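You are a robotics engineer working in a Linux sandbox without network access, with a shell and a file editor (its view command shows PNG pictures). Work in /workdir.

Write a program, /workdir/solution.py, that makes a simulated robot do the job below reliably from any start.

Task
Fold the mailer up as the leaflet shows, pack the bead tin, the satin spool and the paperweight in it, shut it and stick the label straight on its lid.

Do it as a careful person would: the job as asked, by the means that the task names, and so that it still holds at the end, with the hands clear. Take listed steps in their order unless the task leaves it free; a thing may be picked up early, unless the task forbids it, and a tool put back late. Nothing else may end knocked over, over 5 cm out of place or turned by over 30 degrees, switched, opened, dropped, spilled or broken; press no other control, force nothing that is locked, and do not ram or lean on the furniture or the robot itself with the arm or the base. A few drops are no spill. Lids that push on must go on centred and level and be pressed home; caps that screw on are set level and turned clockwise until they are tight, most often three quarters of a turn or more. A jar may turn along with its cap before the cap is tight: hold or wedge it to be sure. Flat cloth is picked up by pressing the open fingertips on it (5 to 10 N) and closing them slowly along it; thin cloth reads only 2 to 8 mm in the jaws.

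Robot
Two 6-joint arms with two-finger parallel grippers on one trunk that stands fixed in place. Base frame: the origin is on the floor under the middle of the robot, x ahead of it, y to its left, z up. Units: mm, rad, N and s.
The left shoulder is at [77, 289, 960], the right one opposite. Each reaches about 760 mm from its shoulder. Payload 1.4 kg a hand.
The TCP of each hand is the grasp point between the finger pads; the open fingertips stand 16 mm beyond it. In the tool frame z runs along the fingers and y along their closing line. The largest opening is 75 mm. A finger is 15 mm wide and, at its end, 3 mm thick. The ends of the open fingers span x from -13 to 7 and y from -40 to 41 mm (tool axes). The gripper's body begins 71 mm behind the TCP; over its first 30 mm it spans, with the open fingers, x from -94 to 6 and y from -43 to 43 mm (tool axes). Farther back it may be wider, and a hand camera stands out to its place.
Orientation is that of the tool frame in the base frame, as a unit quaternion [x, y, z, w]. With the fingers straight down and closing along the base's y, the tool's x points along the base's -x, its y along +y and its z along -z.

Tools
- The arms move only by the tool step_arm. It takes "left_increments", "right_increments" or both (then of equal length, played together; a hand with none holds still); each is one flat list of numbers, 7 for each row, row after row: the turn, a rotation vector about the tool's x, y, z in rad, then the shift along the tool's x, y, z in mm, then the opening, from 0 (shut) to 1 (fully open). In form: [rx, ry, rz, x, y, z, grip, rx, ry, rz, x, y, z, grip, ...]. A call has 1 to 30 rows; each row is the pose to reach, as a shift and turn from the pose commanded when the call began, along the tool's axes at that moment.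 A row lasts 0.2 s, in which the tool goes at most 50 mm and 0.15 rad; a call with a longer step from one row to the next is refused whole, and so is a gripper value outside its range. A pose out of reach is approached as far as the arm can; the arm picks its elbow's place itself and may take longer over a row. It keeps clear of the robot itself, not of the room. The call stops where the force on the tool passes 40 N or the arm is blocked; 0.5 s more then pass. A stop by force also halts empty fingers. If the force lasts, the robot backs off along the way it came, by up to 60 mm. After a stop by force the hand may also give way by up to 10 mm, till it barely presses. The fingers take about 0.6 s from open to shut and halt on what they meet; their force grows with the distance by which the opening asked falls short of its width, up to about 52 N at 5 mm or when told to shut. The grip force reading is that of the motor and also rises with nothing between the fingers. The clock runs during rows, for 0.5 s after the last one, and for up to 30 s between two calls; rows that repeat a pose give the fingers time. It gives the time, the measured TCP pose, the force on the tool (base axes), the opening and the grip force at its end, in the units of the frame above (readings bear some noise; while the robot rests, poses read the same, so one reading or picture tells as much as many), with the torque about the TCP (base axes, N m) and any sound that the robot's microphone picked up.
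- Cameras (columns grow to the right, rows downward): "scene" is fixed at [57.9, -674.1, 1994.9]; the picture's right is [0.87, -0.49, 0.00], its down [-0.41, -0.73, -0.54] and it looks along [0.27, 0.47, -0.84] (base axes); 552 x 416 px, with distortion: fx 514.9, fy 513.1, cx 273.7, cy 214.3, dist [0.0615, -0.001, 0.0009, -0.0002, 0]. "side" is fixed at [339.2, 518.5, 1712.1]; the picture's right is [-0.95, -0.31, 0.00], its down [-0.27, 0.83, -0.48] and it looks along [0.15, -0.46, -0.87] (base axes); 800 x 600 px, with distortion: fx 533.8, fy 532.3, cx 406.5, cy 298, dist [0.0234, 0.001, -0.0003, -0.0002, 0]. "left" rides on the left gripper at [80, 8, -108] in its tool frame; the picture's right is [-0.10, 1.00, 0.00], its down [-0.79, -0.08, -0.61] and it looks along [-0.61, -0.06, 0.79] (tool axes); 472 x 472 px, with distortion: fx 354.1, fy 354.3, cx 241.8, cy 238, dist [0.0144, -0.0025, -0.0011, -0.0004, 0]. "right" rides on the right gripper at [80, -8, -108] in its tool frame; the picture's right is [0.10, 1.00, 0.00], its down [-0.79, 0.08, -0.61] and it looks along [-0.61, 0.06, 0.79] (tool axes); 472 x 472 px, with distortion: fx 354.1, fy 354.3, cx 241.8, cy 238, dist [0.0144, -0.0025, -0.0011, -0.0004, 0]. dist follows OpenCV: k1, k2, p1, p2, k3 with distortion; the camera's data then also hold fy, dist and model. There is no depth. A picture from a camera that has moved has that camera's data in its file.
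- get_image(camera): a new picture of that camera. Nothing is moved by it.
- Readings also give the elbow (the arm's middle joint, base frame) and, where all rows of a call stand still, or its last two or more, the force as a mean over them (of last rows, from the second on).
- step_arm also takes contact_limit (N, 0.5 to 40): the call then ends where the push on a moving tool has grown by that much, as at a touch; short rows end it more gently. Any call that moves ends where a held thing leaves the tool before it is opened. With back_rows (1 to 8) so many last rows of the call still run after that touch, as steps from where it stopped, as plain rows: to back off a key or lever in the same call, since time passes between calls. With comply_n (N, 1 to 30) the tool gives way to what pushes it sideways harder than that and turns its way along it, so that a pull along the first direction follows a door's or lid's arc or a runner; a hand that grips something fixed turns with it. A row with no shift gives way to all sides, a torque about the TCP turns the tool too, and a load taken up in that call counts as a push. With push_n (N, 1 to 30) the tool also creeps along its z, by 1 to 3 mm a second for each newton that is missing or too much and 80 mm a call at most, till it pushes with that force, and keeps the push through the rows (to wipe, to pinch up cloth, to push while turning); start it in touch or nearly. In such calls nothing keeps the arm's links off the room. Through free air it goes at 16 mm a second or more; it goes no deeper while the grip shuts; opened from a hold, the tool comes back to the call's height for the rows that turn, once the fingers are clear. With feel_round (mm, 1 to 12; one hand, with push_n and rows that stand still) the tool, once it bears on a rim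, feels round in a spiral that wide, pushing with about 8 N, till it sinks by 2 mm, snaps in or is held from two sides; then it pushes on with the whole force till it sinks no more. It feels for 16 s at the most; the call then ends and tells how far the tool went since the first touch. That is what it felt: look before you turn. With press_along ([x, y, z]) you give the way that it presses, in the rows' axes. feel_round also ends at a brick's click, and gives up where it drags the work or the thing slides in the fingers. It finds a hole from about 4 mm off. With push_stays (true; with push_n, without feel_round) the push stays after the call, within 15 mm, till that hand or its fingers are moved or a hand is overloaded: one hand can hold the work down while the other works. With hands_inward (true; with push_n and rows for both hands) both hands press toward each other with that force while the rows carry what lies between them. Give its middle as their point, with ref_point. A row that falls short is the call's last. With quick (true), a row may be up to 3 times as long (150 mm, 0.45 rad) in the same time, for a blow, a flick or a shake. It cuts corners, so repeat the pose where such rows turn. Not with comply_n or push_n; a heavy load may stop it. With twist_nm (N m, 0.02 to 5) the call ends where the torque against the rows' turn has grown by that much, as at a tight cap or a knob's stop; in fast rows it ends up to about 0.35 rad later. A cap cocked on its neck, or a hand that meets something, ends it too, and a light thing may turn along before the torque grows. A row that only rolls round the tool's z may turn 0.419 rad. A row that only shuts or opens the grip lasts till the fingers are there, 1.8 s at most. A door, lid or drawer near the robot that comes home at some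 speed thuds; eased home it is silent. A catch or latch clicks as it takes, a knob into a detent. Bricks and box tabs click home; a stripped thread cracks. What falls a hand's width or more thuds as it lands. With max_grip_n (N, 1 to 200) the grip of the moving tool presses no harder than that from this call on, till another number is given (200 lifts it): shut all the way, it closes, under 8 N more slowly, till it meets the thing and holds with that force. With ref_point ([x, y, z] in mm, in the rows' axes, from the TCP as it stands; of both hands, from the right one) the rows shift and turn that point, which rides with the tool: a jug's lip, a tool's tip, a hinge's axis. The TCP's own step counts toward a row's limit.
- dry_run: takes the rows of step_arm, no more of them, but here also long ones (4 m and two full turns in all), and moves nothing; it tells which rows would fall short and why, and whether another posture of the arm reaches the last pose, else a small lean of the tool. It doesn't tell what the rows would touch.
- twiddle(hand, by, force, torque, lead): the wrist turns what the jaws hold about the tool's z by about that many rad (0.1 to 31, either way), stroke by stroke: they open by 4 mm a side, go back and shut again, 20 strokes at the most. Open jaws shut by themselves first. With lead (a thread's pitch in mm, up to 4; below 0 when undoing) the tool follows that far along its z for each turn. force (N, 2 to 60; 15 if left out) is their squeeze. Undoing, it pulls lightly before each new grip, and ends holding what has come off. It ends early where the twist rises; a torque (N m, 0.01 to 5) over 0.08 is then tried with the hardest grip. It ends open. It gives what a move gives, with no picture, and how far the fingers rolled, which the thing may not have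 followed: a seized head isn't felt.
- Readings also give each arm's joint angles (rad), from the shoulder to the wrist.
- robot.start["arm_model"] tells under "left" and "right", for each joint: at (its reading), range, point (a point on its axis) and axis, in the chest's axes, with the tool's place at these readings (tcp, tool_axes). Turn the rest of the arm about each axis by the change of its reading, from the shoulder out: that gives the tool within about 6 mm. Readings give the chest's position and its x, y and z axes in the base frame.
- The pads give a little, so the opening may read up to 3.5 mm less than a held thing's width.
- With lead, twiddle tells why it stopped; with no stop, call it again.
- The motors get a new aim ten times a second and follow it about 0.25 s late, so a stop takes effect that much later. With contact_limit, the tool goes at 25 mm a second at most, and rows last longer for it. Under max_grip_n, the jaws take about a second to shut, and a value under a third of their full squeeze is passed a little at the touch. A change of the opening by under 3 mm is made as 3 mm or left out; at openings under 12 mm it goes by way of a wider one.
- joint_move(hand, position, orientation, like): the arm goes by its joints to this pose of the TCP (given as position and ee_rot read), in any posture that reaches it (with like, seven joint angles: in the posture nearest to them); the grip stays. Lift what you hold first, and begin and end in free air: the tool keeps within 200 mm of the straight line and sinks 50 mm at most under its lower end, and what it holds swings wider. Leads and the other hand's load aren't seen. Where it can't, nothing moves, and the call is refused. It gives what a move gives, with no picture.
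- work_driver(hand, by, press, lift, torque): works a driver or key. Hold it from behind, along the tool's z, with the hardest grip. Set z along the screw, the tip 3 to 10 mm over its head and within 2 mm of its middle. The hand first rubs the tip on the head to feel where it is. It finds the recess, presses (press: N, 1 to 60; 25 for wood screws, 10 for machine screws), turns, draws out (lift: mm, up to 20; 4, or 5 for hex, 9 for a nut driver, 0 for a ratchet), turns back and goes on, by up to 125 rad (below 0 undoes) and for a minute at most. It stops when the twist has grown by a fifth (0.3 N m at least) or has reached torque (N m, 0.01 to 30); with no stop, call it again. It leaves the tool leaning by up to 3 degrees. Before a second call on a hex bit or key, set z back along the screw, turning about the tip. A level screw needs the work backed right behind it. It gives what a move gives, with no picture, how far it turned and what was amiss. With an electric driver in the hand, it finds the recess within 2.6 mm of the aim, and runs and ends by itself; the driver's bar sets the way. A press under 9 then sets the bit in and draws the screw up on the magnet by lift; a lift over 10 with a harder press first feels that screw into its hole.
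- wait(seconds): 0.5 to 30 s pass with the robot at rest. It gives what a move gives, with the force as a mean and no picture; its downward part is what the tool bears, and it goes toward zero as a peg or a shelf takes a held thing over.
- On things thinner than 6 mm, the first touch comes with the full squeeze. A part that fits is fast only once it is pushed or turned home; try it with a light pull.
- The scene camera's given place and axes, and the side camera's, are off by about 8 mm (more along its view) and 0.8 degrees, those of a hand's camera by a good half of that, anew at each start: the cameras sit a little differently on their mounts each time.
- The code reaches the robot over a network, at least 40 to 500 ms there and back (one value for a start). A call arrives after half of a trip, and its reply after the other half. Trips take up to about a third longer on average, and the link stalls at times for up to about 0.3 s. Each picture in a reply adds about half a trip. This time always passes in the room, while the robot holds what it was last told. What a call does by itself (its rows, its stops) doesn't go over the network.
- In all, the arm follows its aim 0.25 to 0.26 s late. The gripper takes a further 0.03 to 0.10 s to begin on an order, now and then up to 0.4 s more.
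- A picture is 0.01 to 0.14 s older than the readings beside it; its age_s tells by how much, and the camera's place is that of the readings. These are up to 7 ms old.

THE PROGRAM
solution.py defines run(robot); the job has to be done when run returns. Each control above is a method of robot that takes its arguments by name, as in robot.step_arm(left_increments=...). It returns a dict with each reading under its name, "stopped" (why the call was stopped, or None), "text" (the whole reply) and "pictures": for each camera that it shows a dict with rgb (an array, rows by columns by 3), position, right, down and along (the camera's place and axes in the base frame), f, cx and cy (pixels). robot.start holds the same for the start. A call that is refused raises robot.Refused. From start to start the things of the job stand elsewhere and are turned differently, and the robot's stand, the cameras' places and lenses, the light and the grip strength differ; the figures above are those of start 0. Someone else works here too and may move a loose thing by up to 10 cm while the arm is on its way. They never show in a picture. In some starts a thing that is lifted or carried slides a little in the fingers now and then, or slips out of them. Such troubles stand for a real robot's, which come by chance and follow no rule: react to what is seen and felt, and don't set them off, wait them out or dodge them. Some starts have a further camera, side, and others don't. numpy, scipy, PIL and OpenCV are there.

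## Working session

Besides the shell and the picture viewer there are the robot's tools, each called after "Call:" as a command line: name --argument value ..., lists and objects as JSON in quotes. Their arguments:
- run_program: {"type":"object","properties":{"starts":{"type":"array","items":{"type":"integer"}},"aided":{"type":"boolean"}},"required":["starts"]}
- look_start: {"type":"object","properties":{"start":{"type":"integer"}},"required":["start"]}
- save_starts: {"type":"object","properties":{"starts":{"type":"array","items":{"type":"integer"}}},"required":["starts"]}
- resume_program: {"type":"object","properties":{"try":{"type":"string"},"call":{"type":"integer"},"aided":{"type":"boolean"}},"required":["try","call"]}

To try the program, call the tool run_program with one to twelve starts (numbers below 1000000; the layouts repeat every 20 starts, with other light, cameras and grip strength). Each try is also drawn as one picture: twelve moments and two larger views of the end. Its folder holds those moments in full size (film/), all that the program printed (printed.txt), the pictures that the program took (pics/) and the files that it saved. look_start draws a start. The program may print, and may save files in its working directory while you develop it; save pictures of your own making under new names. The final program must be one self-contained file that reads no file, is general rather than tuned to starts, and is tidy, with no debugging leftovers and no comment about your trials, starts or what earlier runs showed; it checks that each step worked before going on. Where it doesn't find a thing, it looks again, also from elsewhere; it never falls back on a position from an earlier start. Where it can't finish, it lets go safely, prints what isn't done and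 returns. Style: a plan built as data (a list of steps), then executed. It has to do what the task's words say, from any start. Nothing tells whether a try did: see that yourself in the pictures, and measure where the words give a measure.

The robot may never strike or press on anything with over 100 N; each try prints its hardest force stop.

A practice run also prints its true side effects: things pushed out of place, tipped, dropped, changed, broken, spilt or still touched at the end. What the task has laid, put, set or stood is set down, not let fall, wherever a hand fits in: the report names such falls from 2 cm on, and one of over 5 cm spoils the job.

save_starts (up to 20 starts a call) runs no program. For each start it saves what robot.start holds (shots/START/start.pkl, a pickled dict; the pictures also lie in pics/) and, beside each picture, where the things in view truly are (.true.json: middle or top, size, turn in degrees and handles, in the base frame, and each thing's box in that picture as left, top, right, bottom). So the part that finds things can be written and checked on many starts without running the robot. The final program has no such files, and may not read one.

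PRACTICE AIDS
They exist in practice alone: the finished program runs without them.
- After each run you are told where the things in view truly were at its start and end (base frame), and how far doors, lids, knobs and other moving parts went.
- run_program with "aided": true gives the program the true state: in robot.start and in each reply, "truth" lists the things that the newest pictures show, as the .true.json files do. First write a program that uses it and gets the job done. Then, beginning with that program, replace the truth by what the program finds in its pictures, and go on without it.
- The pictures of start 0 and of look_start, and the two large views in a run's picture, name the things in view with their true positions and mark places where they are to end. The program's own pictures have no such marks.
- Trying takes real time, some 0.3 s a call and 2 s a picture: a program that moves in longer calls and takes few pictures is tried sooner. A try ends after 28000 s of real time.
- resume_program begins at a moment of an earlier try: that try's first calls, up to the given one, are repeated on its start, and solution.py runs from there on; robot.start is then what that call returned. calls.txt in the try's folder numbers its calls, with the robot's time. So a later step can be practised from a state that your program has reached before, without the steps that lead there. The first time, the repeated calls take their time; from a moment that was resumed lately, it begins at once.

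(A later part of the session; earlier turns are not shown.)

```bash
cd /workdir && cat src/40_job.py src/45_look.py src/55_shift.py
```

```text
# ---------------------------------------------------------------- the job

class Job(Machine):
    """What is known of the things, and the steps that are done to them."""

    def __init__(self, robot):
        super().__init__(robot)
        self.box = None             # the mailer's pose
        self.angles = dict.fromkeys(PANELS, 0.0)
        self.stirred = set()        # the panels that have been worked on since the last look
        self.edge = None            # the table's near edge
        self.things = {}            # what else stands on the table, as something to keep clear of
        self.items = {}             # the poses of the tops of the things to pack, and of the label
        self.fixed = {}             # the fixed cameras' true places
        self.cameras = []           # the pictures of the last look
        self.woods = {}             # how each camera shows the bare table
        self.rests = {}
        self.holder, self.down = None, 0    # the hand that pins the mailer, and how hard
        self.done = set()           # what has been done that no look can tell
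        self.tries = Counter()

    # ------------------------------------------------------------ looking

    def rest_pose(self, arm):
        """Where a hand waits, and its camera sees the whole mailer from its own side, from as far off as its reach allows."""
        y = 40 * round(self.box.p[1] / 40)
        if (arm.name, y) not in self.rests:
            poses, costs, target = [], [], vec(385, y, TABLE + 50)
            for bearing, rise, distance, roll in product(range(110, 146, 5), range(38, 51, 3), range(380, 501, 15), (-10, 0, 10)):
                ray = -turn(Z, arm.side * bearing) @ vec(cosd(rise), 0, sind(rise))
                R = turn(ray, roll) @ hand(arm.side * bearing + 180, 64 - rise, arm.side * bearing + 180)
                poses.append(Pose(target - distance * ray - R @ arm.true_mount().p, R))
                costs.append(((bearing - 120) / 10) ** 2 + ((rise - 46) / 4) ** 2 + (roll / 12) ** 2 - distance / 20)
            self.rests[arm.name, y] = poses[np.argmin(np.where(arm.posture(poses)[1] > 0.1, costs, np.inf))]
        return self.rests[arm.name, y]

    def resting(self, arm):
        return np.linalg.norm(arm.goal.p - self.rest_pose(arm).p) < 12

    def view(self, name):
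        """A picture with its camera's true place."""
        camera, arm = self.picture(name), getattr(self, name, None)
        camera.pose = arm.pose * arm.true_mount() if arm else self.fixed.get(name, camera.pose)
        hide_robot(camera, self.arms)
        if self.woods.get(name) is None:
            self.woods[name] = camera.wood(80)
        if self.woods[name] is None:
            camera.free[:] = 0
        else:
            camera.balance(self.woods[name])
        return camera

    def views(self):
        for arm in self.arms:
            if not self.resting(arm):
                self.leave(arm)
        self.settle()
        return [self.view(name) for name in ("left", "right", *self.fixed)]

    def aside(self, arm, wide):
        return arm.sweep(Pose((300, arm.side * wide, 960), hand(arm.side * 10)), OPENING)

    def find_blank(self):
        """Take the hands aside, and find the flat blank and, by it, the fixed cameras."""
        names, self.fixed = [name for name in self.robot.start["pictures"] if name not in ("left", "right")], {}
        for wide in (430, 520, 330):
            self.play({arm: self.aside(arm, wide) for arm in self.arms})
            cameras = [self.view(name) for name in names]
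            half = [point for cut in CUTS for point in cut]
            score, self.box = spot(cameras, "mailer", TABLE, np.array(half + [(x, -y) for x, y in half[::-1]]), range(-60, 61, 2), 20,
                                   lambda grid: grid[..., 0] > 150)
            for name, camera in zip(names, cameras):
                share, placed, _ = place_camera(camera, self.box, [np.zeros(6)], (14, 8, 5, 3), (0.015, 8))
                LOG(' blank', name, round(score, 2), round(share, 2), self.box.p, round(self.box.yaw))
                if share > 0.4:
                    self.fixed[name] = placed.pose
            if self.fixed:
                return cameras
        raise Failed("the mailer is not to be seen")

    def view_poses(self, arm, count):
        """Joint readings from which a hand sees the blank well, as unlike each other as its reach allows."""
        rng = np.random.default_rng(0)
        poses = []
        for _ in range(600):
            R = hand(rng.uniform(-110, 110)) @ turn(Y, rng.uniform(-5, 35)) @ turn(X, rng.uniform(-25, 25))
            target = self.box((rng.uniform(-20, 90), rng.uniform(-60, 60), 0))
            pose = Pose(target - R @ (unit(vec(-0.4, 0, 0.92)) * rng.uniform(230, 300) + vec(80, 0, -124)), R)
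            if pose.p[2] > 835 and pose.p[0] > 270 and self.box.inv()(pose.p)[0] < 150:
                poses.append(pose)
        q, room = arm.posture(poses)
        q = q[room > 0.12]
        scaled = q * vec(2, 2, 1.5, 2, 2, 1)
        chosen = [int(np.argmin(np.abs(q[:, 5]) + np.abs(q[:, 4] - 1.57)))]
        while len(chosen) < min(count, len(q)):
            chosen.append(int(np.linalg.norm(scaled[:, None] - scaled[chosen], axis=2).min(axis=1).argmax()))
        return q[sorted(chosen, key=lambda i: q[i, 5])]

    def calibrate(self, arm):
        """Look at the blank from many postures, last from the hand's place of rest, and fit the arm's errors to that."""
        views, seeds = [], [vec(a, b, 0, 0, 0, 0) for a in (0, -2, 2) for b in (0, -2, 2)]
        arm.errors = ARM_PRIOR[0].copy()
        for q in [*self.view_poses(arm, 9), None]:
            self.play({arm: arm.sweep(self.rest_pose(arm)) if q is None else arm.sweep_joints(q)})
            self.settle()
            camera = self.picture(arm.name).at(arm.pose * arm.true_mount())
            share, placed, edges = place_camera(camera, self.box, seeds, (30 if len(views) < 3 else 14, 14, 8, 5, 4))
            if share > 0.62:
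                views.append((arm.q, arm.drift, placed, edges))
                fit_arm(arm, views, self.box)
        misfit = fit_arm(arm, views, self.box, finger_ends([v[2] for v in views], arm.true_mount())) if len(views) > 5 else np.inf
        LOG(arm.name, len(views), round(misfit, 2), (arm.errors - ARM_PRIOR[0]) / ARM_PRIOR[1])
        if misfit > 2.5:
            raise Failed(f"the {arm.name} hand's pictures of the blank do not fit together")

    def on_table(self, grid):
        return (self.edge.inv()(grid)[..., 0] > 10) & (self.things["leaflet"].distance(grid) > 10) & (grid[..., 0] < self.things["leaflet"].pose.p[0] + 40)

    def survey(self, cameras):
        """Find the table's edge and what stands round the mailer."""
        blank = self.box(FLAT_EDGES[0])[:, 0]
        self.edge = spot(cameras, "table", TABLE, np.array([(30, 260), (0, 260), (0, -260), (30, -260)]), range(-12, 13, 2), 30,
                         lambda grid: (np.abs(grid[..., 0] - blank.min() + 35) < 50) & (np.abs(grid[..., 1] - self.box.p[1]) < 40))[1]
        foot = spot(cameras, "leaflet", TABLE, np.array([(60, 205), (0, 205), (0, -205), (60, -205)]), range(-20, 21, 2), 30,
                    lambda grid: (grid[..., 0] > blank.max()) & (np.abs(grid[..., 1] - self.box.p[1]) < 130))[1]
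        self.things = {"leaflet": Slab(foot * Pose(R=turn(Y, -66)), [(-20, 260), (340, 260), (340, -260), (-20, -260)], -100, 4)}
        self.find_items(cameras)
        row = np.array([self.items[name].p for name in ITEMS])
        along = np.linalg.svd(row - row.mean(axis=0))[2][0]
        self.things["board"] = block(flat(*row.mean(axis=0)[:2], np.degrees(np.arctan2(along[1], along[0]))), 133, 63, BOARD + 1)
        self.find_feeder(cameras)
        LOG(' survey edge', self.edge.p, round(self.edge.yaw), 'foot', foot.p, round(foot.yaw), 'board', self.things["board"].pose.p, round(self.things["board"].pose.yaw))

    def find_item(self, cameras, name, near, within, least):
        score, pose = spot(cameras, name, TABLE + 22, closed(26 * np.array(ROUND)), [0], 14,
                           lambda grid: self.on_table(grid) & (np.linalg.norm((grid - near)[..., :2], axis=2) < within))
        LOG('  item', name, round(score, 2), solid_error(name, pose))
        if score > least:
            self.note_item(name, pose)
        return score > least

    def find_items(self, cameras):
        """Find each thing to pack: near the others, or else wherever the right hand reaches."""
        self.items = {}
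        for name in ITEMS:
            places = [(pose.p, 240) for pose in self.items.values()] + [(self.right.points[0], 650)]
            if not any(self.find_item(cameras, name, near, within, 0.08) for near, within in places):
                raise Failed(f"the {name} is not to be seen")

    def overlook(self, arm, point):
        """A picture that a hand takes from above a point."""
        Rs = [hand(yaw) @ turn(Y, lean) for lean in (0, 10, -10, 20, -20) for yaw in (0, 25, -25, 50, -50)]
        poses = [Pose(point - R @ (arm.true_mount().p + distance * unit(vec(-0.34, 0, 0.94))), R) for distance in (270, 330) for R in Rs]
        self.travel(arm, self.best_key([(arm, Key(pose, OPENING), i / 20) for i, pose in enumerate(poses)], [], None)[2].pose, OPENING)
        self.settle()
        return self.view(arm.name)

    def seek_item(self, wanted):
        """Look for a thing from above, where it was and then round about, and note where its neighbours are by now."""
        near = self.items[wanted].p
        self.make_way(self.right)
        for offset in ROUND_ABOUT:
            camera = self.overlook(self.right, near + offset)
            if wanted in [name for name in ITEMS if name not in self.done and self.find_item([camera], name, self.items[name].p, 220, 0.17)]:
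                return
        raise Failed(f"the {wanted} is not to be seen")

    def note_item(self, name, pose):
        on_board = "board" not in self.things or self.things["board"].distance(vec(*pose.p[:2], TABLE)) < 0
        self.items[name] = flat(*pose.p[:2], pose.yaw, TABLE + ITEM + BOARD * on_board)
        self.things[name] = Slab(flat(*pose.p[:2], 0), 29 * np.array(ROUND[::3]), -50, ITEM + BOARD)

    def find_feeder(self, cameras):
        square = 62 * np.array([(1, 1), (1, -1), (-1, -1), (-1, 1)])
        score, feeder = spot(cameras, "feeder", TABLE + FEEDER / 2, closed(square), range(-45, 45, 10), 20,
                             lambda grid: self.on_table(grid) & (self.edge.inv()(grid)[..., 0] > 50))
        LOG('  feeder', round(score, 2), feeder.p)
        self.things["feeder"] = block(flat(*feeder.p[:2], feeder.yaw), 80, 80, FEEDER + 1)
        self.see_label(flat(feeder.p[0] - 25, feeder.p[1], 0, TABLE + FEEDER))

    def see_label(self, near):
        """Look for the label from above, where it should be and then round about."""
        for offset in ROUND_ABOUT:
            with suppress(Failed):
                self.items["label"] = find_solid(self.overlook(self.left, near.p + offset), "label", LABEL, 0, near, range(-60, 61, 5))
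                self.things["feeder"] = block(self.items["label"] * Pose((39, 0, -FEEDER)), 62, 62, FEEDER + 1)
                return
        raise Failed("the label is not to be seen")

    def set_up(self):
        def measure():
            cameras = self.find_blank()
            for arm in self.arms:
                self.calibrate(arm)
                if arm is self.left:
                    self.play({arm: self.aside(arm, 480)})
            self.play({self.left: self.left.sweep(self.rest_pose(self.left))})
            for name, camera in zip([name for name in self.robot.start["pictures"] if name not in ("left", "right")], cameras):
                camera.pose = self.fixed.get(name, camera.pose)
            self.survey(cameras + self.views())
            self.done.add("set up")

        return 0, measure

    def backdrop(self, camera):
        """Where a picture shows the leaflet, or what lies beyond the table's edge."""
        grid = camera.on_level(np.mgrid[:camera.lit.shape[0]:8, :camera.lit.shape[1]:8][::-1].reshape(2, -1).T, TABLE)
        return cv2.resize(np.uint8(~self.on_table(grid)).reshape(-(-camera.lit.shape[0] // 8), -1), camera.lit.shape[::-1])

    def estimate(self, cameras):
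        """See where the mailer is and how its creases stand, starting from what should have become of it."""
        sights, box, angles = [Sight(camera, self.backdrop(camera)) for camera in cameras], self.box, self.angles
        if "floor" in self.stirred:
            box = seek_place(sights, box, angles, 16)
        angles = seek_angles(sights, box, angles, self.stirred | {"back wall"}, 2)
        for _ in range(3):
            box, angles = refine(sights, seek_place(sights, box, angles, 8), angles)
            angles, before = seek_angles(sights, box, angles, HINGES, 8), angles
            if angles == before:
                break
        self.box, self.angles = box, {**angles, "floor": 0.0}
        for side in (side for side in SIDES if angles[side + " outer wall"] > 80):
            self.angles.update({name: 90.0 for name in HINGES if side in name and ("wall" in name or "ear" in name and angles[name] > 45)})

    def look(self):
        self.cameras = self.views()
        self.estimate(self.cameras)
        self.stirred = set()

    def best_key(self, options, touching, other_rows=[]):
        """Of these (arm, key, cost), the one with most room at the key and on the way to it: (cost, arm, key)."""
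        best = (np.inf,)
        for arm in self.arms:
            mine = [(key, cost) for a, key, cost in options if a is arm]
            if mine:
                rows, joints = self.key_rows(arm, [key.backed(up) for up in (0, 45) for key, _ in mine])
                room = np.min([100 * joints, *self.room(arm, rows, None, touching, other_rows).values()], axis=0).reshape(2, -1).min(axis=0)
                costs = 18 - np.minimum(room, 18) + [cost for _, cost in mine]
                best = min(best, (costs.min(), arm, mine[costs.argmin()][0]), key=lambda b: b[0])
        LOG('  best_key', round(best[0], 1), best[1].name, (self.box.inv() * best[2].pose).p, (self.box.inv() * best[2].pose).R.T.ravel())
        return best

    def reach(self, arm, key):
        """Bring the fingertips to a key along the fingers, having made up for what they miss by just before it."""
        self.make_way(arm)
        self.travel(arm, key.backed(45).pose, key.opening)
        self.move(arm, key.backed(10).pose, key.backed(10).pose, step=10)
        key = key.aimed(key.backed(10).pose.p - arm.pose.p)
        self.move(arm, key.pose, key.pose, step=4)
        return key

    # ------------------------------------------------------------ shifting the mailer

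    def free_place(self, x, y, yaw):
        """The pose nearest to this one to which the mailer can be slid with room round it, and stays on the table."""
        poses = panel_poses(Pose(), self.angles)
        points = np.vstack([poses[name](np.c_[rim + (np.roll(rim, 1, axis=0) - rim) * t, np.zeros(len(rim))])
                            for name in PANELS for rim in [np.array(PANELS[name][3])] for t in (0, 0.33, 0.67)])
        places = [flat(x + dx, v, yaw) for dx in range(-70, 51, 10) for v in range(-120, 261, 10)]
        moved = np.array([[self.box.towards(place, t)(points) for t in (0, 0.3, 0.6, 1)] for place in places])
        gaps = np.min([thing.distance(moved).min(axis=2) for thing in self.things.values()], axis=0)
        costs = [((place.p[0] - x) / 14) ** 2 + ((place.p[1] - y) / 50) ** 2 + max(0, 66 - self.edge.inv()(place.p)[0]) ** 2 / 10 for place in places]
        costs += np.maximum(0, 28 - gaps[:, 3]) ** 2 / 20 + np.maximum(0, np.minimum(gaps[:, 0], 8) - gaps.min(axis=1)) ** 2
        return places[np.argmin(costs)]

    def shift(self, target):
        """Slide the mailer to a place, in the way that leaves more room, if there is one. A way that has failed counts as tighter."""
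        flaps = max(abs(self.angles[side + " outer wall"]) + abs(self.rolled(side)) for side in SIDES)
        ways = [way for way, possible in ((self.slide, flaps < 20), (self.drag, self.angles["front wall"] > 60)) if possible]
        cost, action, way = min([(cost + 8 * self.tries[way.__name__], action, way) for way in ways for cost, action in [way(target)]],
                                key=lambda option: option[0], default=(np.inf, None, None))
        LOG(' shift', target.p[:2], round(target.yaw), way and way.__name__, round(min(cost, 999)))
        if cost > 40:
            return False
        self.stirred = {"floor"}
        self.tries[way.__name__] += 1
        action()
        self.box = target
        self.look()
        if self.near(target):
            self.tries[way.__name__] = 0
        return True

    def slide(self, target):
        """Slide the mailer over the table, with two fingertips on each of its side flaps."""
        def go():
            for arm, grip in keys.items():
                self.pin(arm, Key(start * grip, PINS[1]), 6)
            count = 2 + int(max(np.linalg.norm((target * grip).p - (start * grip).p) for grip in keys.values()) / 4)
            ways = {arm: [start.towards(target, t) * grip for t in np.linspace(0, 1, count)] for arm, grip in keys.items()}
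            self.play({arm: arm.line(Press(2.5 * unit(way[-1].p - way[0].p) - 6 * Z), *way, way[-1]) for arm, way in ways.items()})
            for _ in range(3):
                lags = {arm: ((target * grip).p - arm.pose.p) * vec(1, 1, 0) for arm, grip in keys.items()}
                if np.linalg.norm(list(lags.values()), axis=1).max() > 3:
                    self.play({arm: arm.line(*[arm.goal.shifted(lag)] * 2, step=4) for arm, lag in lags.items()})
            self.play({arm: arm.line(Press(-6 * Z), *[Pose((*arm.pose.p[:2], arm.goal.p[2]), arm.goal.R)] * 2, step=5) for arm in self.arms})
            self.box = target
            for arm in self.arms:
                self.unpin(arm, Key(arm.goal, PINS[1]))
                self.leave(arm)

        start, keys, cost = self.box, {}, 0
        for arm in self.arms:
            grips = [Pose((0, arm.side * y, CARD + 6 * abs(R[2, 0])), R) for y in (115, 135, 180, 200) for yaw in range(-120, 121, 15)
                     for R in (hand(yaw) @ turn(Y, lean) for lean in (0, 15, -15, 30))]
            rooms = []
            for self.box in (target, start):
                rows, joints = self.key_rows(arm, [Key(self.box * grip, PINS[1]).backed(up) for up in (0, 45) for grip in grips])
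                rooms += [joints * 100, *self.room(arm, rows, touching=[n for n in PANELS if "wall" in n and arm.name in n], other_rows=[]).values()]
                centres, radii = arm_balls(arm, rows)
                rooms.append((arm.side * self.box.inv()(centres)[..., 1] - radii)[:, :-8].min(axis=1) - 10)
            room = np.minimum(np.reshape(rooms, (-1, len(grips))).min(axis=0), 20)
            best = np.argmax(room - [10 * grip.R[2, 2] + 0.02 * abs(grip.p[1]) for grip in grips])
            keys[arm], cost = grips[best], max(cost, 18 - room[best])
        return cost, go

    def drag(self, target):
        """Slide the mailer by its front wall or, once it is shut, with two fingertips on its lid."""
        def go():
            at = self.reach(arm, key).pose
            end = target * start.inv() * at
            self.move(arm, Press(-5 * Z) if shut else 0.0, *[at] * 5); show(self, 'pinched', arm)
            self.move(arm, end, end, end, step=6, swing=2); show(self, 'dragged', arm)
            self.box = target
            end = Pose((*arm.pose.p[:2], end.p[2]), end.R)
            self.move(arm, Press(), key.opening, *[end] * 3, end.shifted(-45 * end.R[:, 2]), step=10)
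            self.leave(arm)

        start, shut, options = self.box, self.angles["lid"] > 75, []
        touching = ["lid" if shut else "front wall"]
        for arm in self.arms:
            on_lid = [Key(start * Pose((0, 0, WALL + 6 * abs(R[2, 0])), R), PINS[0]) for yaw in range(-90, 91, 30) for R in (hand(yaw), hand(yaw) @ turn(Y, -15))]
            keys, self.box = on_lid if shut else [key for key, _ in self.pinches(arm, "front wall")], target
            rows, joints = self.key_rows(arm, [Key(target * start.inv() * key.pose, key.opening) for key in keys])
            later, self.box = np.min([100 * joints, *self.room(arm, rows, None, touching, []).values()], axis=0), start
            options += [(arm, key, 10 * (1 + key.pose.R[2, 2]) + 2 * max(0, 10 - room)) for key, room in zip(keys, later)]
        cost, arm, key = self.best_key(options, touching)
        return cost, go
```

```bash
cd /workdir && cat src/70_pack.py src/75_lid.py src/78_label.py src/80_plan.py src/90_run.py
```

```text
    # ------------------------------------------------------------ packing

    def grasp_key(self, name):
        """The Key in which the right hand takes a thing by its sides, leaning so that it will fit into the mailer."""
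        item = self.items[name]
        keys = [(self.right, Key(Pose(item.p - 12 * Z, hand(yaw) @ STOOP), OPENING), abs(yaw - 90 - self.box.yaw) / 60)
                for yaw in wrap(item.yaw + np.arange(0, 360, 90 if name == "paperweight" else 15))]
        return self.best_key(keys, [name, "board"])[2]

    def see_item(self, name, near):
        self.settle()
        return find_solid(self.view("right"), name, ITEMS[name], ITEM, near, range(-45, 45, 10) if name == "paperweight" else [0])

    def pick(self, name):
        """Go over a thing, and look till it is where the hand is headed for. Then lift it."""
        arm = self.right
        for _ in range(4):
            before = self.items[name]
            self.travel(arm, self.grasp_key(name).backed(60).pose, OPENING)
            self.note_item(name, self.see_item(name, before))
            if np.linalg.norm(self.items[name].p - before.p) < 10 and abs(wrap(self.items[name].yaw - before.yaw, 90)) < 15:
                break
        key = self.reach(arm, self.grasp_key(name)); show(self, 'at', arm)
        self.move(arm, 0.0, *[key.pose] * 7, max_grip_n=20); show(self, 'grip', arm)
        if not 42 < arm.opening < 54:
            raise Failed(f"the fingers have not got the {name} squarely")
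        arm.load = 28.0
        del self.things[name]
        self.move(arm, key.pose.shifted(70 * Z), step=12); show(self, 'up', arm)

    def in_mailer(self, points):
        return np.all(np.abs(self.box.inv()(points)[..., :2]) < (HALF_X, HALF_Y), axis=-1)

    def set_down(self, name, place, rim, over):
        """Lower what the right hand holds into the mailer till it rests, and let go. If it slips, it lies under the hand."""
        arm, near = self.right, place.shifted(12 * Z)
        try:
            self.travel(arm, over)
            self.move(arm, rim, near, near, step=8); show(self, 'over', arm)
            down = place.shifted(near.p - arm.pose.p)
            self.move(arm, down, down.shifted(-3 * Z), down.shifted(-3 * Z), step=3); show(self, 'down', arm)
        finally:
            arm.load, self.items[name] = 0.0, flat(*arm.pose.p[:2], 0, TABLE + ITEM)
        self.move(arm, arm.opening + 9, *[arm.goal] * 3, down.shifted(rim.p - place.p), over, OPENING, over, over, step=10, max_grip_n=200); show(self, 'out', arm)

    def pack(self, name, y, layer):
        """Take a thing from the board, set it down in the mailer, and look that it is there."""
        def put():
            self.seek_item(name)
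            if self.in_mailer(self.items[name].p):
                self.things.pop(name, None)
                self.travel(arm, over, OPENING)
            else:
                self.pick(name)
                self.set_down(name, place, rim, over)
            self.settle()
            score, _ = spot([self.view(arm.name)], name, place.p[2] + 12, closed(26 * np.array(ROUND)), [0], 10, self.in_mailer); LOG('  packed', name, round(score, 2), solid_error(name, _)); items_in_box(self)
            if score > 0.08 or self.tries["pack the " + name] >= 2:
                self.done.add(name)

        arm, place = self.right, self.box * Pose((-2, y, CARD + ITEM * layer + 6), hand(90) @ STOOP)
        rim, over = place.shifted((64 - ITEM * layer) * Z), place.shifted(self.box.R @ vec(-10, 0, 82 - ITEM * layer))
        room = self.rate(arm, [Key(pose, 56) for pose in (place, place.towards(rim, 0.5), rim, over)], ["floor"])
        LOG('  place', room)
        return 16 - min(16, room[0]), put

    # ------------------------------------------------------------ shutting

    def fold_tuck(self):
        places = [(arm, "tuck", (267, arm.side * y)) for arm in self.arms for y in (0, 25)]
        return self.push(places, "tuck", 158, "lid", ((24, 1), (24, -1), (0, 0)), dwell=2, down=3)

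    def fold_wing(self, side):
        """Push at the wing's foot, where that does not tip the lid."""
        s, wing = 1 if side == "left" else -1, side + " lid wing"
        places = [(getattr(self, side), wing, (x, s * y)) for x, y in ((150, 114), (156, 119))]
        return self.push(places, wing, 171, "front wall", ((24, 1), (24, -1), (0, 0)), lambda a, load: {"lid": self.angles["lid"] + load * np.interp(a, (20, 100, 150), (6, 0, -2))}, dwell=1 if self.angles[wing] < 60 else 8, down=6)

    def straighten_wing(self, side):
        """A wing that has been bent before its time is in the way of the side's flap."""
        wing = side + " lid wing"
        places = [(getattr(self, side), wing, (x, SIDES[side] * y)) for x, y in ((150, 114), (165, 122), (185, 122))]
        return self.push(places, wing, -22, "lid", ((24, 1), (24, -1), (0, 0)), down=3)

    def shut_keys(self, y, yaw, first_lean):
        """Take the fold between lid and tuck flap in the open jaws, swing it down so that the flap passes inside the front
        wall, and then press the lid home with the rear finger."""
        low, bent, tucked, keys = self.angles["lid"], self.angles["tuck"], 117, []
        lids = [low] * 5 + [*np.linspace(low, max(low, 50), 2 + int(max(0, 50 - low) / 7))[1:], 56, 62, 68]
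        tucks = [*np.linspace(bent - 14, tucked - 6, 5), *[tucked] * (len(lids) - 5)]
        states = [(lid, tuck, np.interp(lid, (0, 60), (first_lean, 36)), 0) for lid, tuck in zip(lids, tucks)]
        states += [(68, 105, 25, 4), (68, 105, 14, 11), (68, 105, 5, 20), (70, 104, 0, 28), (74, 102, 0, 28), (78, 100, 0, 28), (84, 95, 0, 28), (90, 90, 0, 28), (92, 90, 0, 28)]
        for lid, tuck, lean, wider in states:
            poses = panel_poses(self.box, {**self.angles, "lid": lid, "tuck": tuck})
            R = self.box.R @ turn(Y, -lean) @ hand(yaw)
            back, on_lid, on_tuck = R[:, 1] * np.sign(R[:, 1] @ self.box.R[:, 0]), poses["lid"].R[:, 2], poses["tuck"].R[:, 2]
            if not wider:
                front = poses["tuck"]((221.5 + 36, y, 0))
                opening = max((front - poses["lid"].p) @ on_lid / -(back @ on_lid), (poses["lid"]((222.5, y, 0)) - front) @ back)
                opening += np.interp(tuck, (bent - 14, tucked - 6), (8, 0))
                rear, grasp = front + opening * back, (poses["lid"].inv()(front + opening * back), opening)
                bending = max(0, tuck - bent) / (peak_for(bent) - bent) * strength("tuck") / 36
                force = bending * on_tuck + np.interp(lid - low, (0, 10), (0, strength("lid") / (grasp[0][0] - 117))) * on_lid
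            else:
                rear, opening = poses["lid"](grasp[0]), min(72, grasp[1] + wider)
                force = np.interp(lid, (68, 84, 92), (3, 4, 9)) * on_lid
            keys.append(Key(Pose(rear - opening / 2 * back, R), opening, Press(force), {"lid": lid, "tuck": tuck}))
            keys[-1].firm = not wider and lid in (50, 68)
        keys[-3].peak = True
        return [keys[0].backed(25)] + keys + [keys[-1].backed(5), keys[-1].backed(50)]

    def shut(self):
        def close():
            self.stirred = {"lid", "tuck", "left lid wing", "right lid wing"}
            self.make_way(arm)
            self.travel(arm, keys[0].pose, keys[0].opening)
            off = self.track(arm, keys[1:-4])
            self.follow(arm, [key.aimed(off) for key in keys[-4:-2] + keys[-3:-2] * 4]); show(self, 'pressed', arm)
            self.follow(arm, keys[-2:], step=7); show(self, 'off')
            self.angles.update(lid=90, tuck=90)
            self.leave(arm)

        options = [(arm, self.shut_keys(y * arm.side, yaw, lean)) for lean in (-4, 4, 12) for arm in self.arms for y in (0, 15) for yaw in (-90, 90)]
        costs = [16 - min(16, self.rate(arm, keys, ["lid", "tuck"])[0]) for arm, keys in options]
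        LOG('  shut', np.round(costs))
        arm, keys = options[int(np.argmin(costs))]
        return min(costs), close

    def press_lid(self):
        """Press the lid's front edge down till the fingertips are level with the rim."""
        def press():
            self.stirred = {"lid"}
            self.pin(arm, key, 12)
            self.move(arm, *[key.pose] * 5); show(self, 'pressed', arm)
            if arm.pose.p[2] < key.pose.p[2] + 6:
                self.angles.update(lid=90, tuck=90)
                self.done.add("lid")
            self.unpin(arm, key)

        cost, arm, key = self.dab_key(-32, self.arms)
        return cost, press

    # ------------------------------------------------------------ labelling

    def label_key(self):
        """How well, and in what Key, the left hand can take the label by its free end and lay it on the lid."""
        arm, lid = self.left, self.box * Pose((0, 0, WALL + CARD))
        grips = [Pose((-15 - 13 * cosd(pitch), 0, 13 * sind(pitch)), turn(Y, pitch - 90) @ hand(yaw) @ turn(Y, spin))
                 for pitch in (20, 27, 34, 41, 48) for yaw in (-90, 90) for spin in range(-60, 61, 15)]
        rows, joints = self.key_rows(arm, [Key(lid * grip.shifted(d), 0) for d in ((-40, 0, 12), (0, 0, 0), (12, 0, 45), (12, 0, 85)) for grip in grips])
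        later = np.min([100 * joints, *self.room(arm, rows, touching=LID_PANELS).values()], axis=0).reshape(4, -1).min(axis=0)
        later = np.minimum(later, 100 * arm.posture([self.items["label"] * grip.shifted((20, 0, 85)) for grip in grips])[1])
        options = [(arm, Key(self.items["label"] * grip, 56), -12 * grip.R[2, 2] + 8 * abs(grip.R[1, 2]) + 2 * max(0, 8 - room)) for grip, room in zip(grips, later)]
        return self.best_key(options, ["feeder"])[::2]

    def peel(self):
        """Pinch the label's free end and lift it off its feeder. Tells where the fingertips hold it."""
        self.see_label(self.items["label"])
        arm, label, key = self.left, self.items["label"], self.label_key()[1]
        grip = label.inv() * key.pose
        key = self.reach(arm, key); show(self, 'at', arm); zoom(self, 'at', label.p)
        self.move(arm, 0.0, *[key.pose] * 6); show(self, 'shut', arm); zoom(self, 'shut', label.p)
        LOG('  held', label.inv()(arm.pose.p), grip.p, grip.R[:, 2])
        self.move(arm, key.pose.shifted(label.R @ vec(8, 0, 40)), key.pose.shifted(label.R @ vec(20, 0, 85)), step=4); show(self, 'up', arm); zoom(self, 'up', label.p)
        return grip

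    def dab_key(self, x, arms):
        """How well, by which hand and in what Key two fingertips can best bear on the lid."""
        keys = [(arm, Key(self.box * Pose((x, 0, WALL + CARD + 6 * abs(R[2, 0])), R), 30), 5 * (1 + R[2, 2]) + abs(yaw) / 30)
                for arm in arms for yaw in (-90, -45, 0, 45, 90) for lean in (0, 15, -15, 30, -30) for R in [hand(yaw) @ turn(Y, lean)]]
        return self.best_key(keys, ["lid"], None if len(arms) == 1 else [])

    def lay(self, grip):
        """Set the label's far end on the lid, let the rest down after it, and hold it there while the left hand lets go."""
        def at(a, up=0):
            return self.box * grip.shifted((60 - 60 * cosd(a), 0, WALL + CARD + up + 60 * sind(a)))

        arm, slope = self.left, np.degrees(np.arccos(abs(grip.R[2, 1]))) + 7
        arm.load = 55.0
        self.travel(arm, at(slope, 45))
        arm.load = 0.0
        self.move(arm, *[at(slope, 12)] * 2, step=5); show(self, 'over', arm); zoom(self, 'over', self.box((0, 0, 65)))
        off = at(slope, 12).p - arm.pose.p
        self.move(arm, *[at(a).shifted(off) for a in (*np.linspace(slope, 0, 5), 0)], step=3); show(self, 'lay', arm); zoom(self, 'lay', self.box((0, 0, 65)), 110, 'right', *self.fixed)
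        pin = self.dab_key(18, [self.right])[2]
        self.pin(self.right, pin, 8); show(self, 'pin', self.right); zoom(self, 'pin', self.box((0, 0, 65)))
        here = arm.goal
        self.move(arm, 14, *[here] * 4, *[here.shifted(self.box.R @ vec(-d, 0, 4 + d / 5)) for d in (15, 40)], step=3); show(self, 'out', arm); zoom(self, 'out', self.box((0, 0, 65)))
        self.leave(arm)
        self.unpin(self.right, pin)
        self.leave(self.right)

    def labelled(self):
        """Whether the last look showed the middle of the lid white, and no longer pink."""
        grid = self.box(np.array([[(x, y, WALL + CARD) for x in range(-30, 31, 5)] for y in range(-20, 21, 5)]))
        reds = np.concatenate([camera.sample(camera.tint[..., 0], grid)[camera.sample(camera.free, grid) > 0] for camera in self.cameras])
        return np.median(reds) < 0.05

    def lay_label(self):
        return self.label_key()[0], lambda: self.lay(self.peel())

    def press_label(self):
        def dab():
            for x in (30, 0, -30):
                self.pin(arm, key.shifted(x * self.box.R[:, 0]), 10); show(self, 'dab', arm)
                self.unpin(arm, key)
            self.leave(arm); zoom(self, 'end', self.box((0, 0, 65)))
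            self.done.add("label pressed")

        cost, arm, key = self.dab_key(0, self.arms)
        return cost, dab

    # ------------------------------------------------------------ working through the plan

    def near(self, place):
        if place is self.box:
            return True
        off = self.box.p - place.p
        return abs(off[0]) < 15 and abs(off[1]) < 45 and abs(wrap(self.box.yaw - place.yaw)) < 8

    def attempt(self, step):
        """Slide the mailer to the first of the step's places that leaves the hands room, and do the step."""
        here, options, first = self.box, [], self.tries[step.name] // 2
        for i in range(len(step.places)):
            place = step.places[(first + i) % len(step.places)]
            place = here if place is HERE else self.free_place(*place)
            self.box = here if self.near(place) else place
            if all(self.box is not option[3] for option in options):
                options.append((*step.way(self), place, self.box))
                LOG('  option', place and place.p[:2], place and round(place.yaw), round(options[-1][0], 1))
            self.box = here
            if options[-1][0] <= step.fair:
                break
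        cost, action, place, _ = min(options, key=lambda option: option[0])
        if not self.near(place):
            for _ in range(3):
                if self.near(place) or not self.shift(place):
                    break
            cost, action = step.way(self)
        if cost > 60:
            raise Failed("the hands have no room for it")
        action()

    def work(self, steps):
        """Do each step till it is seen to be done, having made good what it needs."""
        for step in steps:
            while not step.done(self, self.tries[step.name]):
                if self.tries[step.name] >= step.tries:
                    raise Unfinished(f"could not {step.name}")
                self.work(step.needs)
                LOG('##', step.name, self.tries[step.name], 'call', self.robot.n)
                try:
                    self.attempt(step)
                except (Failed, self.robot.Refused) as trouble:
                    print(f"{step.name}: {trouble}"); LOG('!! ', step.name, trouble)
                    self.let_go()
                self.tries[step.name] += 1
                if "set up" in self.done:
                    self.look()

    def rolled(self, side):
        return self.angles[side + " wall top"] + self.angles[side + " inner wall"]

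    def locked(self, side):
        return self.angles[side + " outer wall"] >= 82 and self.rolled(side) >= 165


# ---------------------------------------------------------------- the plan

HERE = None
# done(job, tries) tells whether the step has worked; way(job) gives how tight it is and the action. places are those
# (x, y, yaw) that the mailer may be slid to for it, fair is the tightness at which a place is taken without more ado.
Step = namedtuple("Step", "name done way places fair needs tries", defaults=([HERE], 12, (), 5))

ASKEW = [(370, 40, -25), (345, 40, -25), (400, 40, 0), (370, 40, 25)]
EARS = {"right back": [HERE, (390, 160, -10), (400, 120, 0), (375, 100, -18)], "left back": [HERE, (385, 20, 8), (400, 40, 20), (385, 20, -5), (400, 100, 28)],
        "right front": [HERE, (400, 120, 15), (385, 120, 0)], "left front": [HERE, (400, 40, 0), (385, 40, -12)]}
SQUARE = {"right": [(397, 200, -10), (408, 160, -10), (385, 200, 5), (410, 60, -15), (390, 0, 20), (372, -40, 20), (400, 120, 20)],
          "left": [(380, 60, -20), (385, 160, -10), (395, 0, -20), (380, -50, -24), (400, -100, 12), (405, -40, 18), (360, 100, -20)]}
NEAR = [(360, 40, 0), (380, 40, -12), (380, 40, 12)]
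PACKING = [(360, 70, -28), (345, 40, -35), (375, 40, -15)]
LABELLING = [(385, 100, -25), (385, 100, -40), (385, 100, 0), (385, 100, 20)]


def bent(panel, angle):
    """Card springs back, so a little less is asked for after each try."""
    return lambda job, tries: job.angles[panel] >= angle - 2 * tries


def noted(what):
    return lambda job, tries: what in job.done


def ear_steps(*sides):
    """A back ear takes two strokes: the hand is beside its wing in the first, and in front of it in the second."""
    strokes = {"back": [("start", 28, 88), ("fold in", 80, 150)], "front": [("fold in", 80, 150)]}
    return [Step(f"{verb} the {ear} ear", bent(ear + " ear", rest), partial(Job.fold_ear, ear=ear + " ear", peak=peak), EARS[ear], 11)
            for end in strokes for side in sides for ear in [f"{side} {end}"] for verb, rest, peak in strokes[end]]


def side_steps(side):
    places = SQUARE[side]
    start = Step(f"crease the {side} side", lambda job, tries: job.rolled(side) >= 25 - 2 * tries, partial(Job.start_side, side=side), [HERE, *places], 15)
    walls = [Step("square the back wall", bent("back wall", 86), Job.raise_back, [HERE, *places, *ASKEW], 20, tries=7),
             Step("square the front wall", bent("front wall", 86), Job.raise_front, [HERE, *places, *ASKEW], 14, tries=7)]
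    wing = Step(f"straighten the {side} wing", lambda job, tries: job.angles[side + " lid wing"] <= 10 + 3 * tries,
                partial(Job.straighten_wing, side=side), [HERE, *NEAR], 20)
    roll = Step(f"roll the {side} side", lambda job, tries: job.locked(side), partial(Job.roll_side, side=side), places, 10,
                [start, *ear_steps(side), wing, *walls])
    click = Step(f"lock the {side} tabs", lambda job, tries: job.locked(side) and (side + " tabs" in job.done or tries >= 3),
                 partial(Job.pinch_side, side=side), [HERE, *places], 14, [roll])
    return [roll, click, Step(f"seat the {side} tabs", lambda job, tries: job.locked(side) and side + " seated" in job.done,
                              partial(Job.seat, side=side), [HERE, *places], 14, [roll, click])]


WINGS = [Step(f"fold the {side} wing", bent(side + " lid wing", 88), partial(Job.fold_wing, side=side), NEAR, 20) for side in SIDES]
SWING = Step("swing the lid down", lambda job, tries: job.angles["lid"] >= 62, Job.shut, LABELLING, 14, WINGS)
PLAN = [Step("find the things", noted("set up"), Job.set_up, tries=3),
        Step("start the back wall", bent("back wall", 22), partial(Job.start_wall, end="back"), ASKEW),
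        Step("start the front wall", bent("front wall", 30), partial(Job.start_wall, end="front"), ASKEW),
        Step("lift the front wall", bent("front wall", 70), Job.raise_front, ASKEW),
        Step("lift the back wall", bent("back wall", 52), Job.lift_back, ASKEW),
        Step("raise the back wall", bent("back wall", 86), Job.raise_back, ASKEW),
        Step("raise the front wall", bent("front wall", 86), Job.raise_front, ASKEW),
        *ear_steps("right", "left"), *side_steps("right"), *side_steps("left"),
        *[Step(f"pack the {name}", noted(name), partial(Job.pack, name=name, y=y, layer=layer), PACKING, 20)
          for name, y, layer in (("paperweight", 33, 0), ("satin spool", -33, 0), ("bead tin", 33, 1))],
        Step("fold the tuck flap", bent("tuck", 74), Job.fold_tuck, NEAR, 30),
        *WINGS,
        SWING,
        Step("press the lid home", lambda job, tries: job.angles["lid"] >= 82 and "lid" in job.done, Job.press_lid, [HERE, *LABELLING], 14, [SWING]),
        Step("lay the label on the lid", lambda job, tries: job.labelled(), Job.lay_label, LABELLING, 24),
        Step("press the label on", noted("label pressed"), Job.press_label)]


def run(robot):
    job = Job(robot)
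    for i, step in enumerate(PLAN):
        try:
            job.work([step])
        except (Unfinished, Failed, robot.Refused) as trouble:
            job.let_go()
            print(f"Stopped: {trouble}. Not done: {'; '.join(step.name for step in PLAN[i:])}.")
            return
    print("The mailer is folded, packed, shut and labelled.")
```

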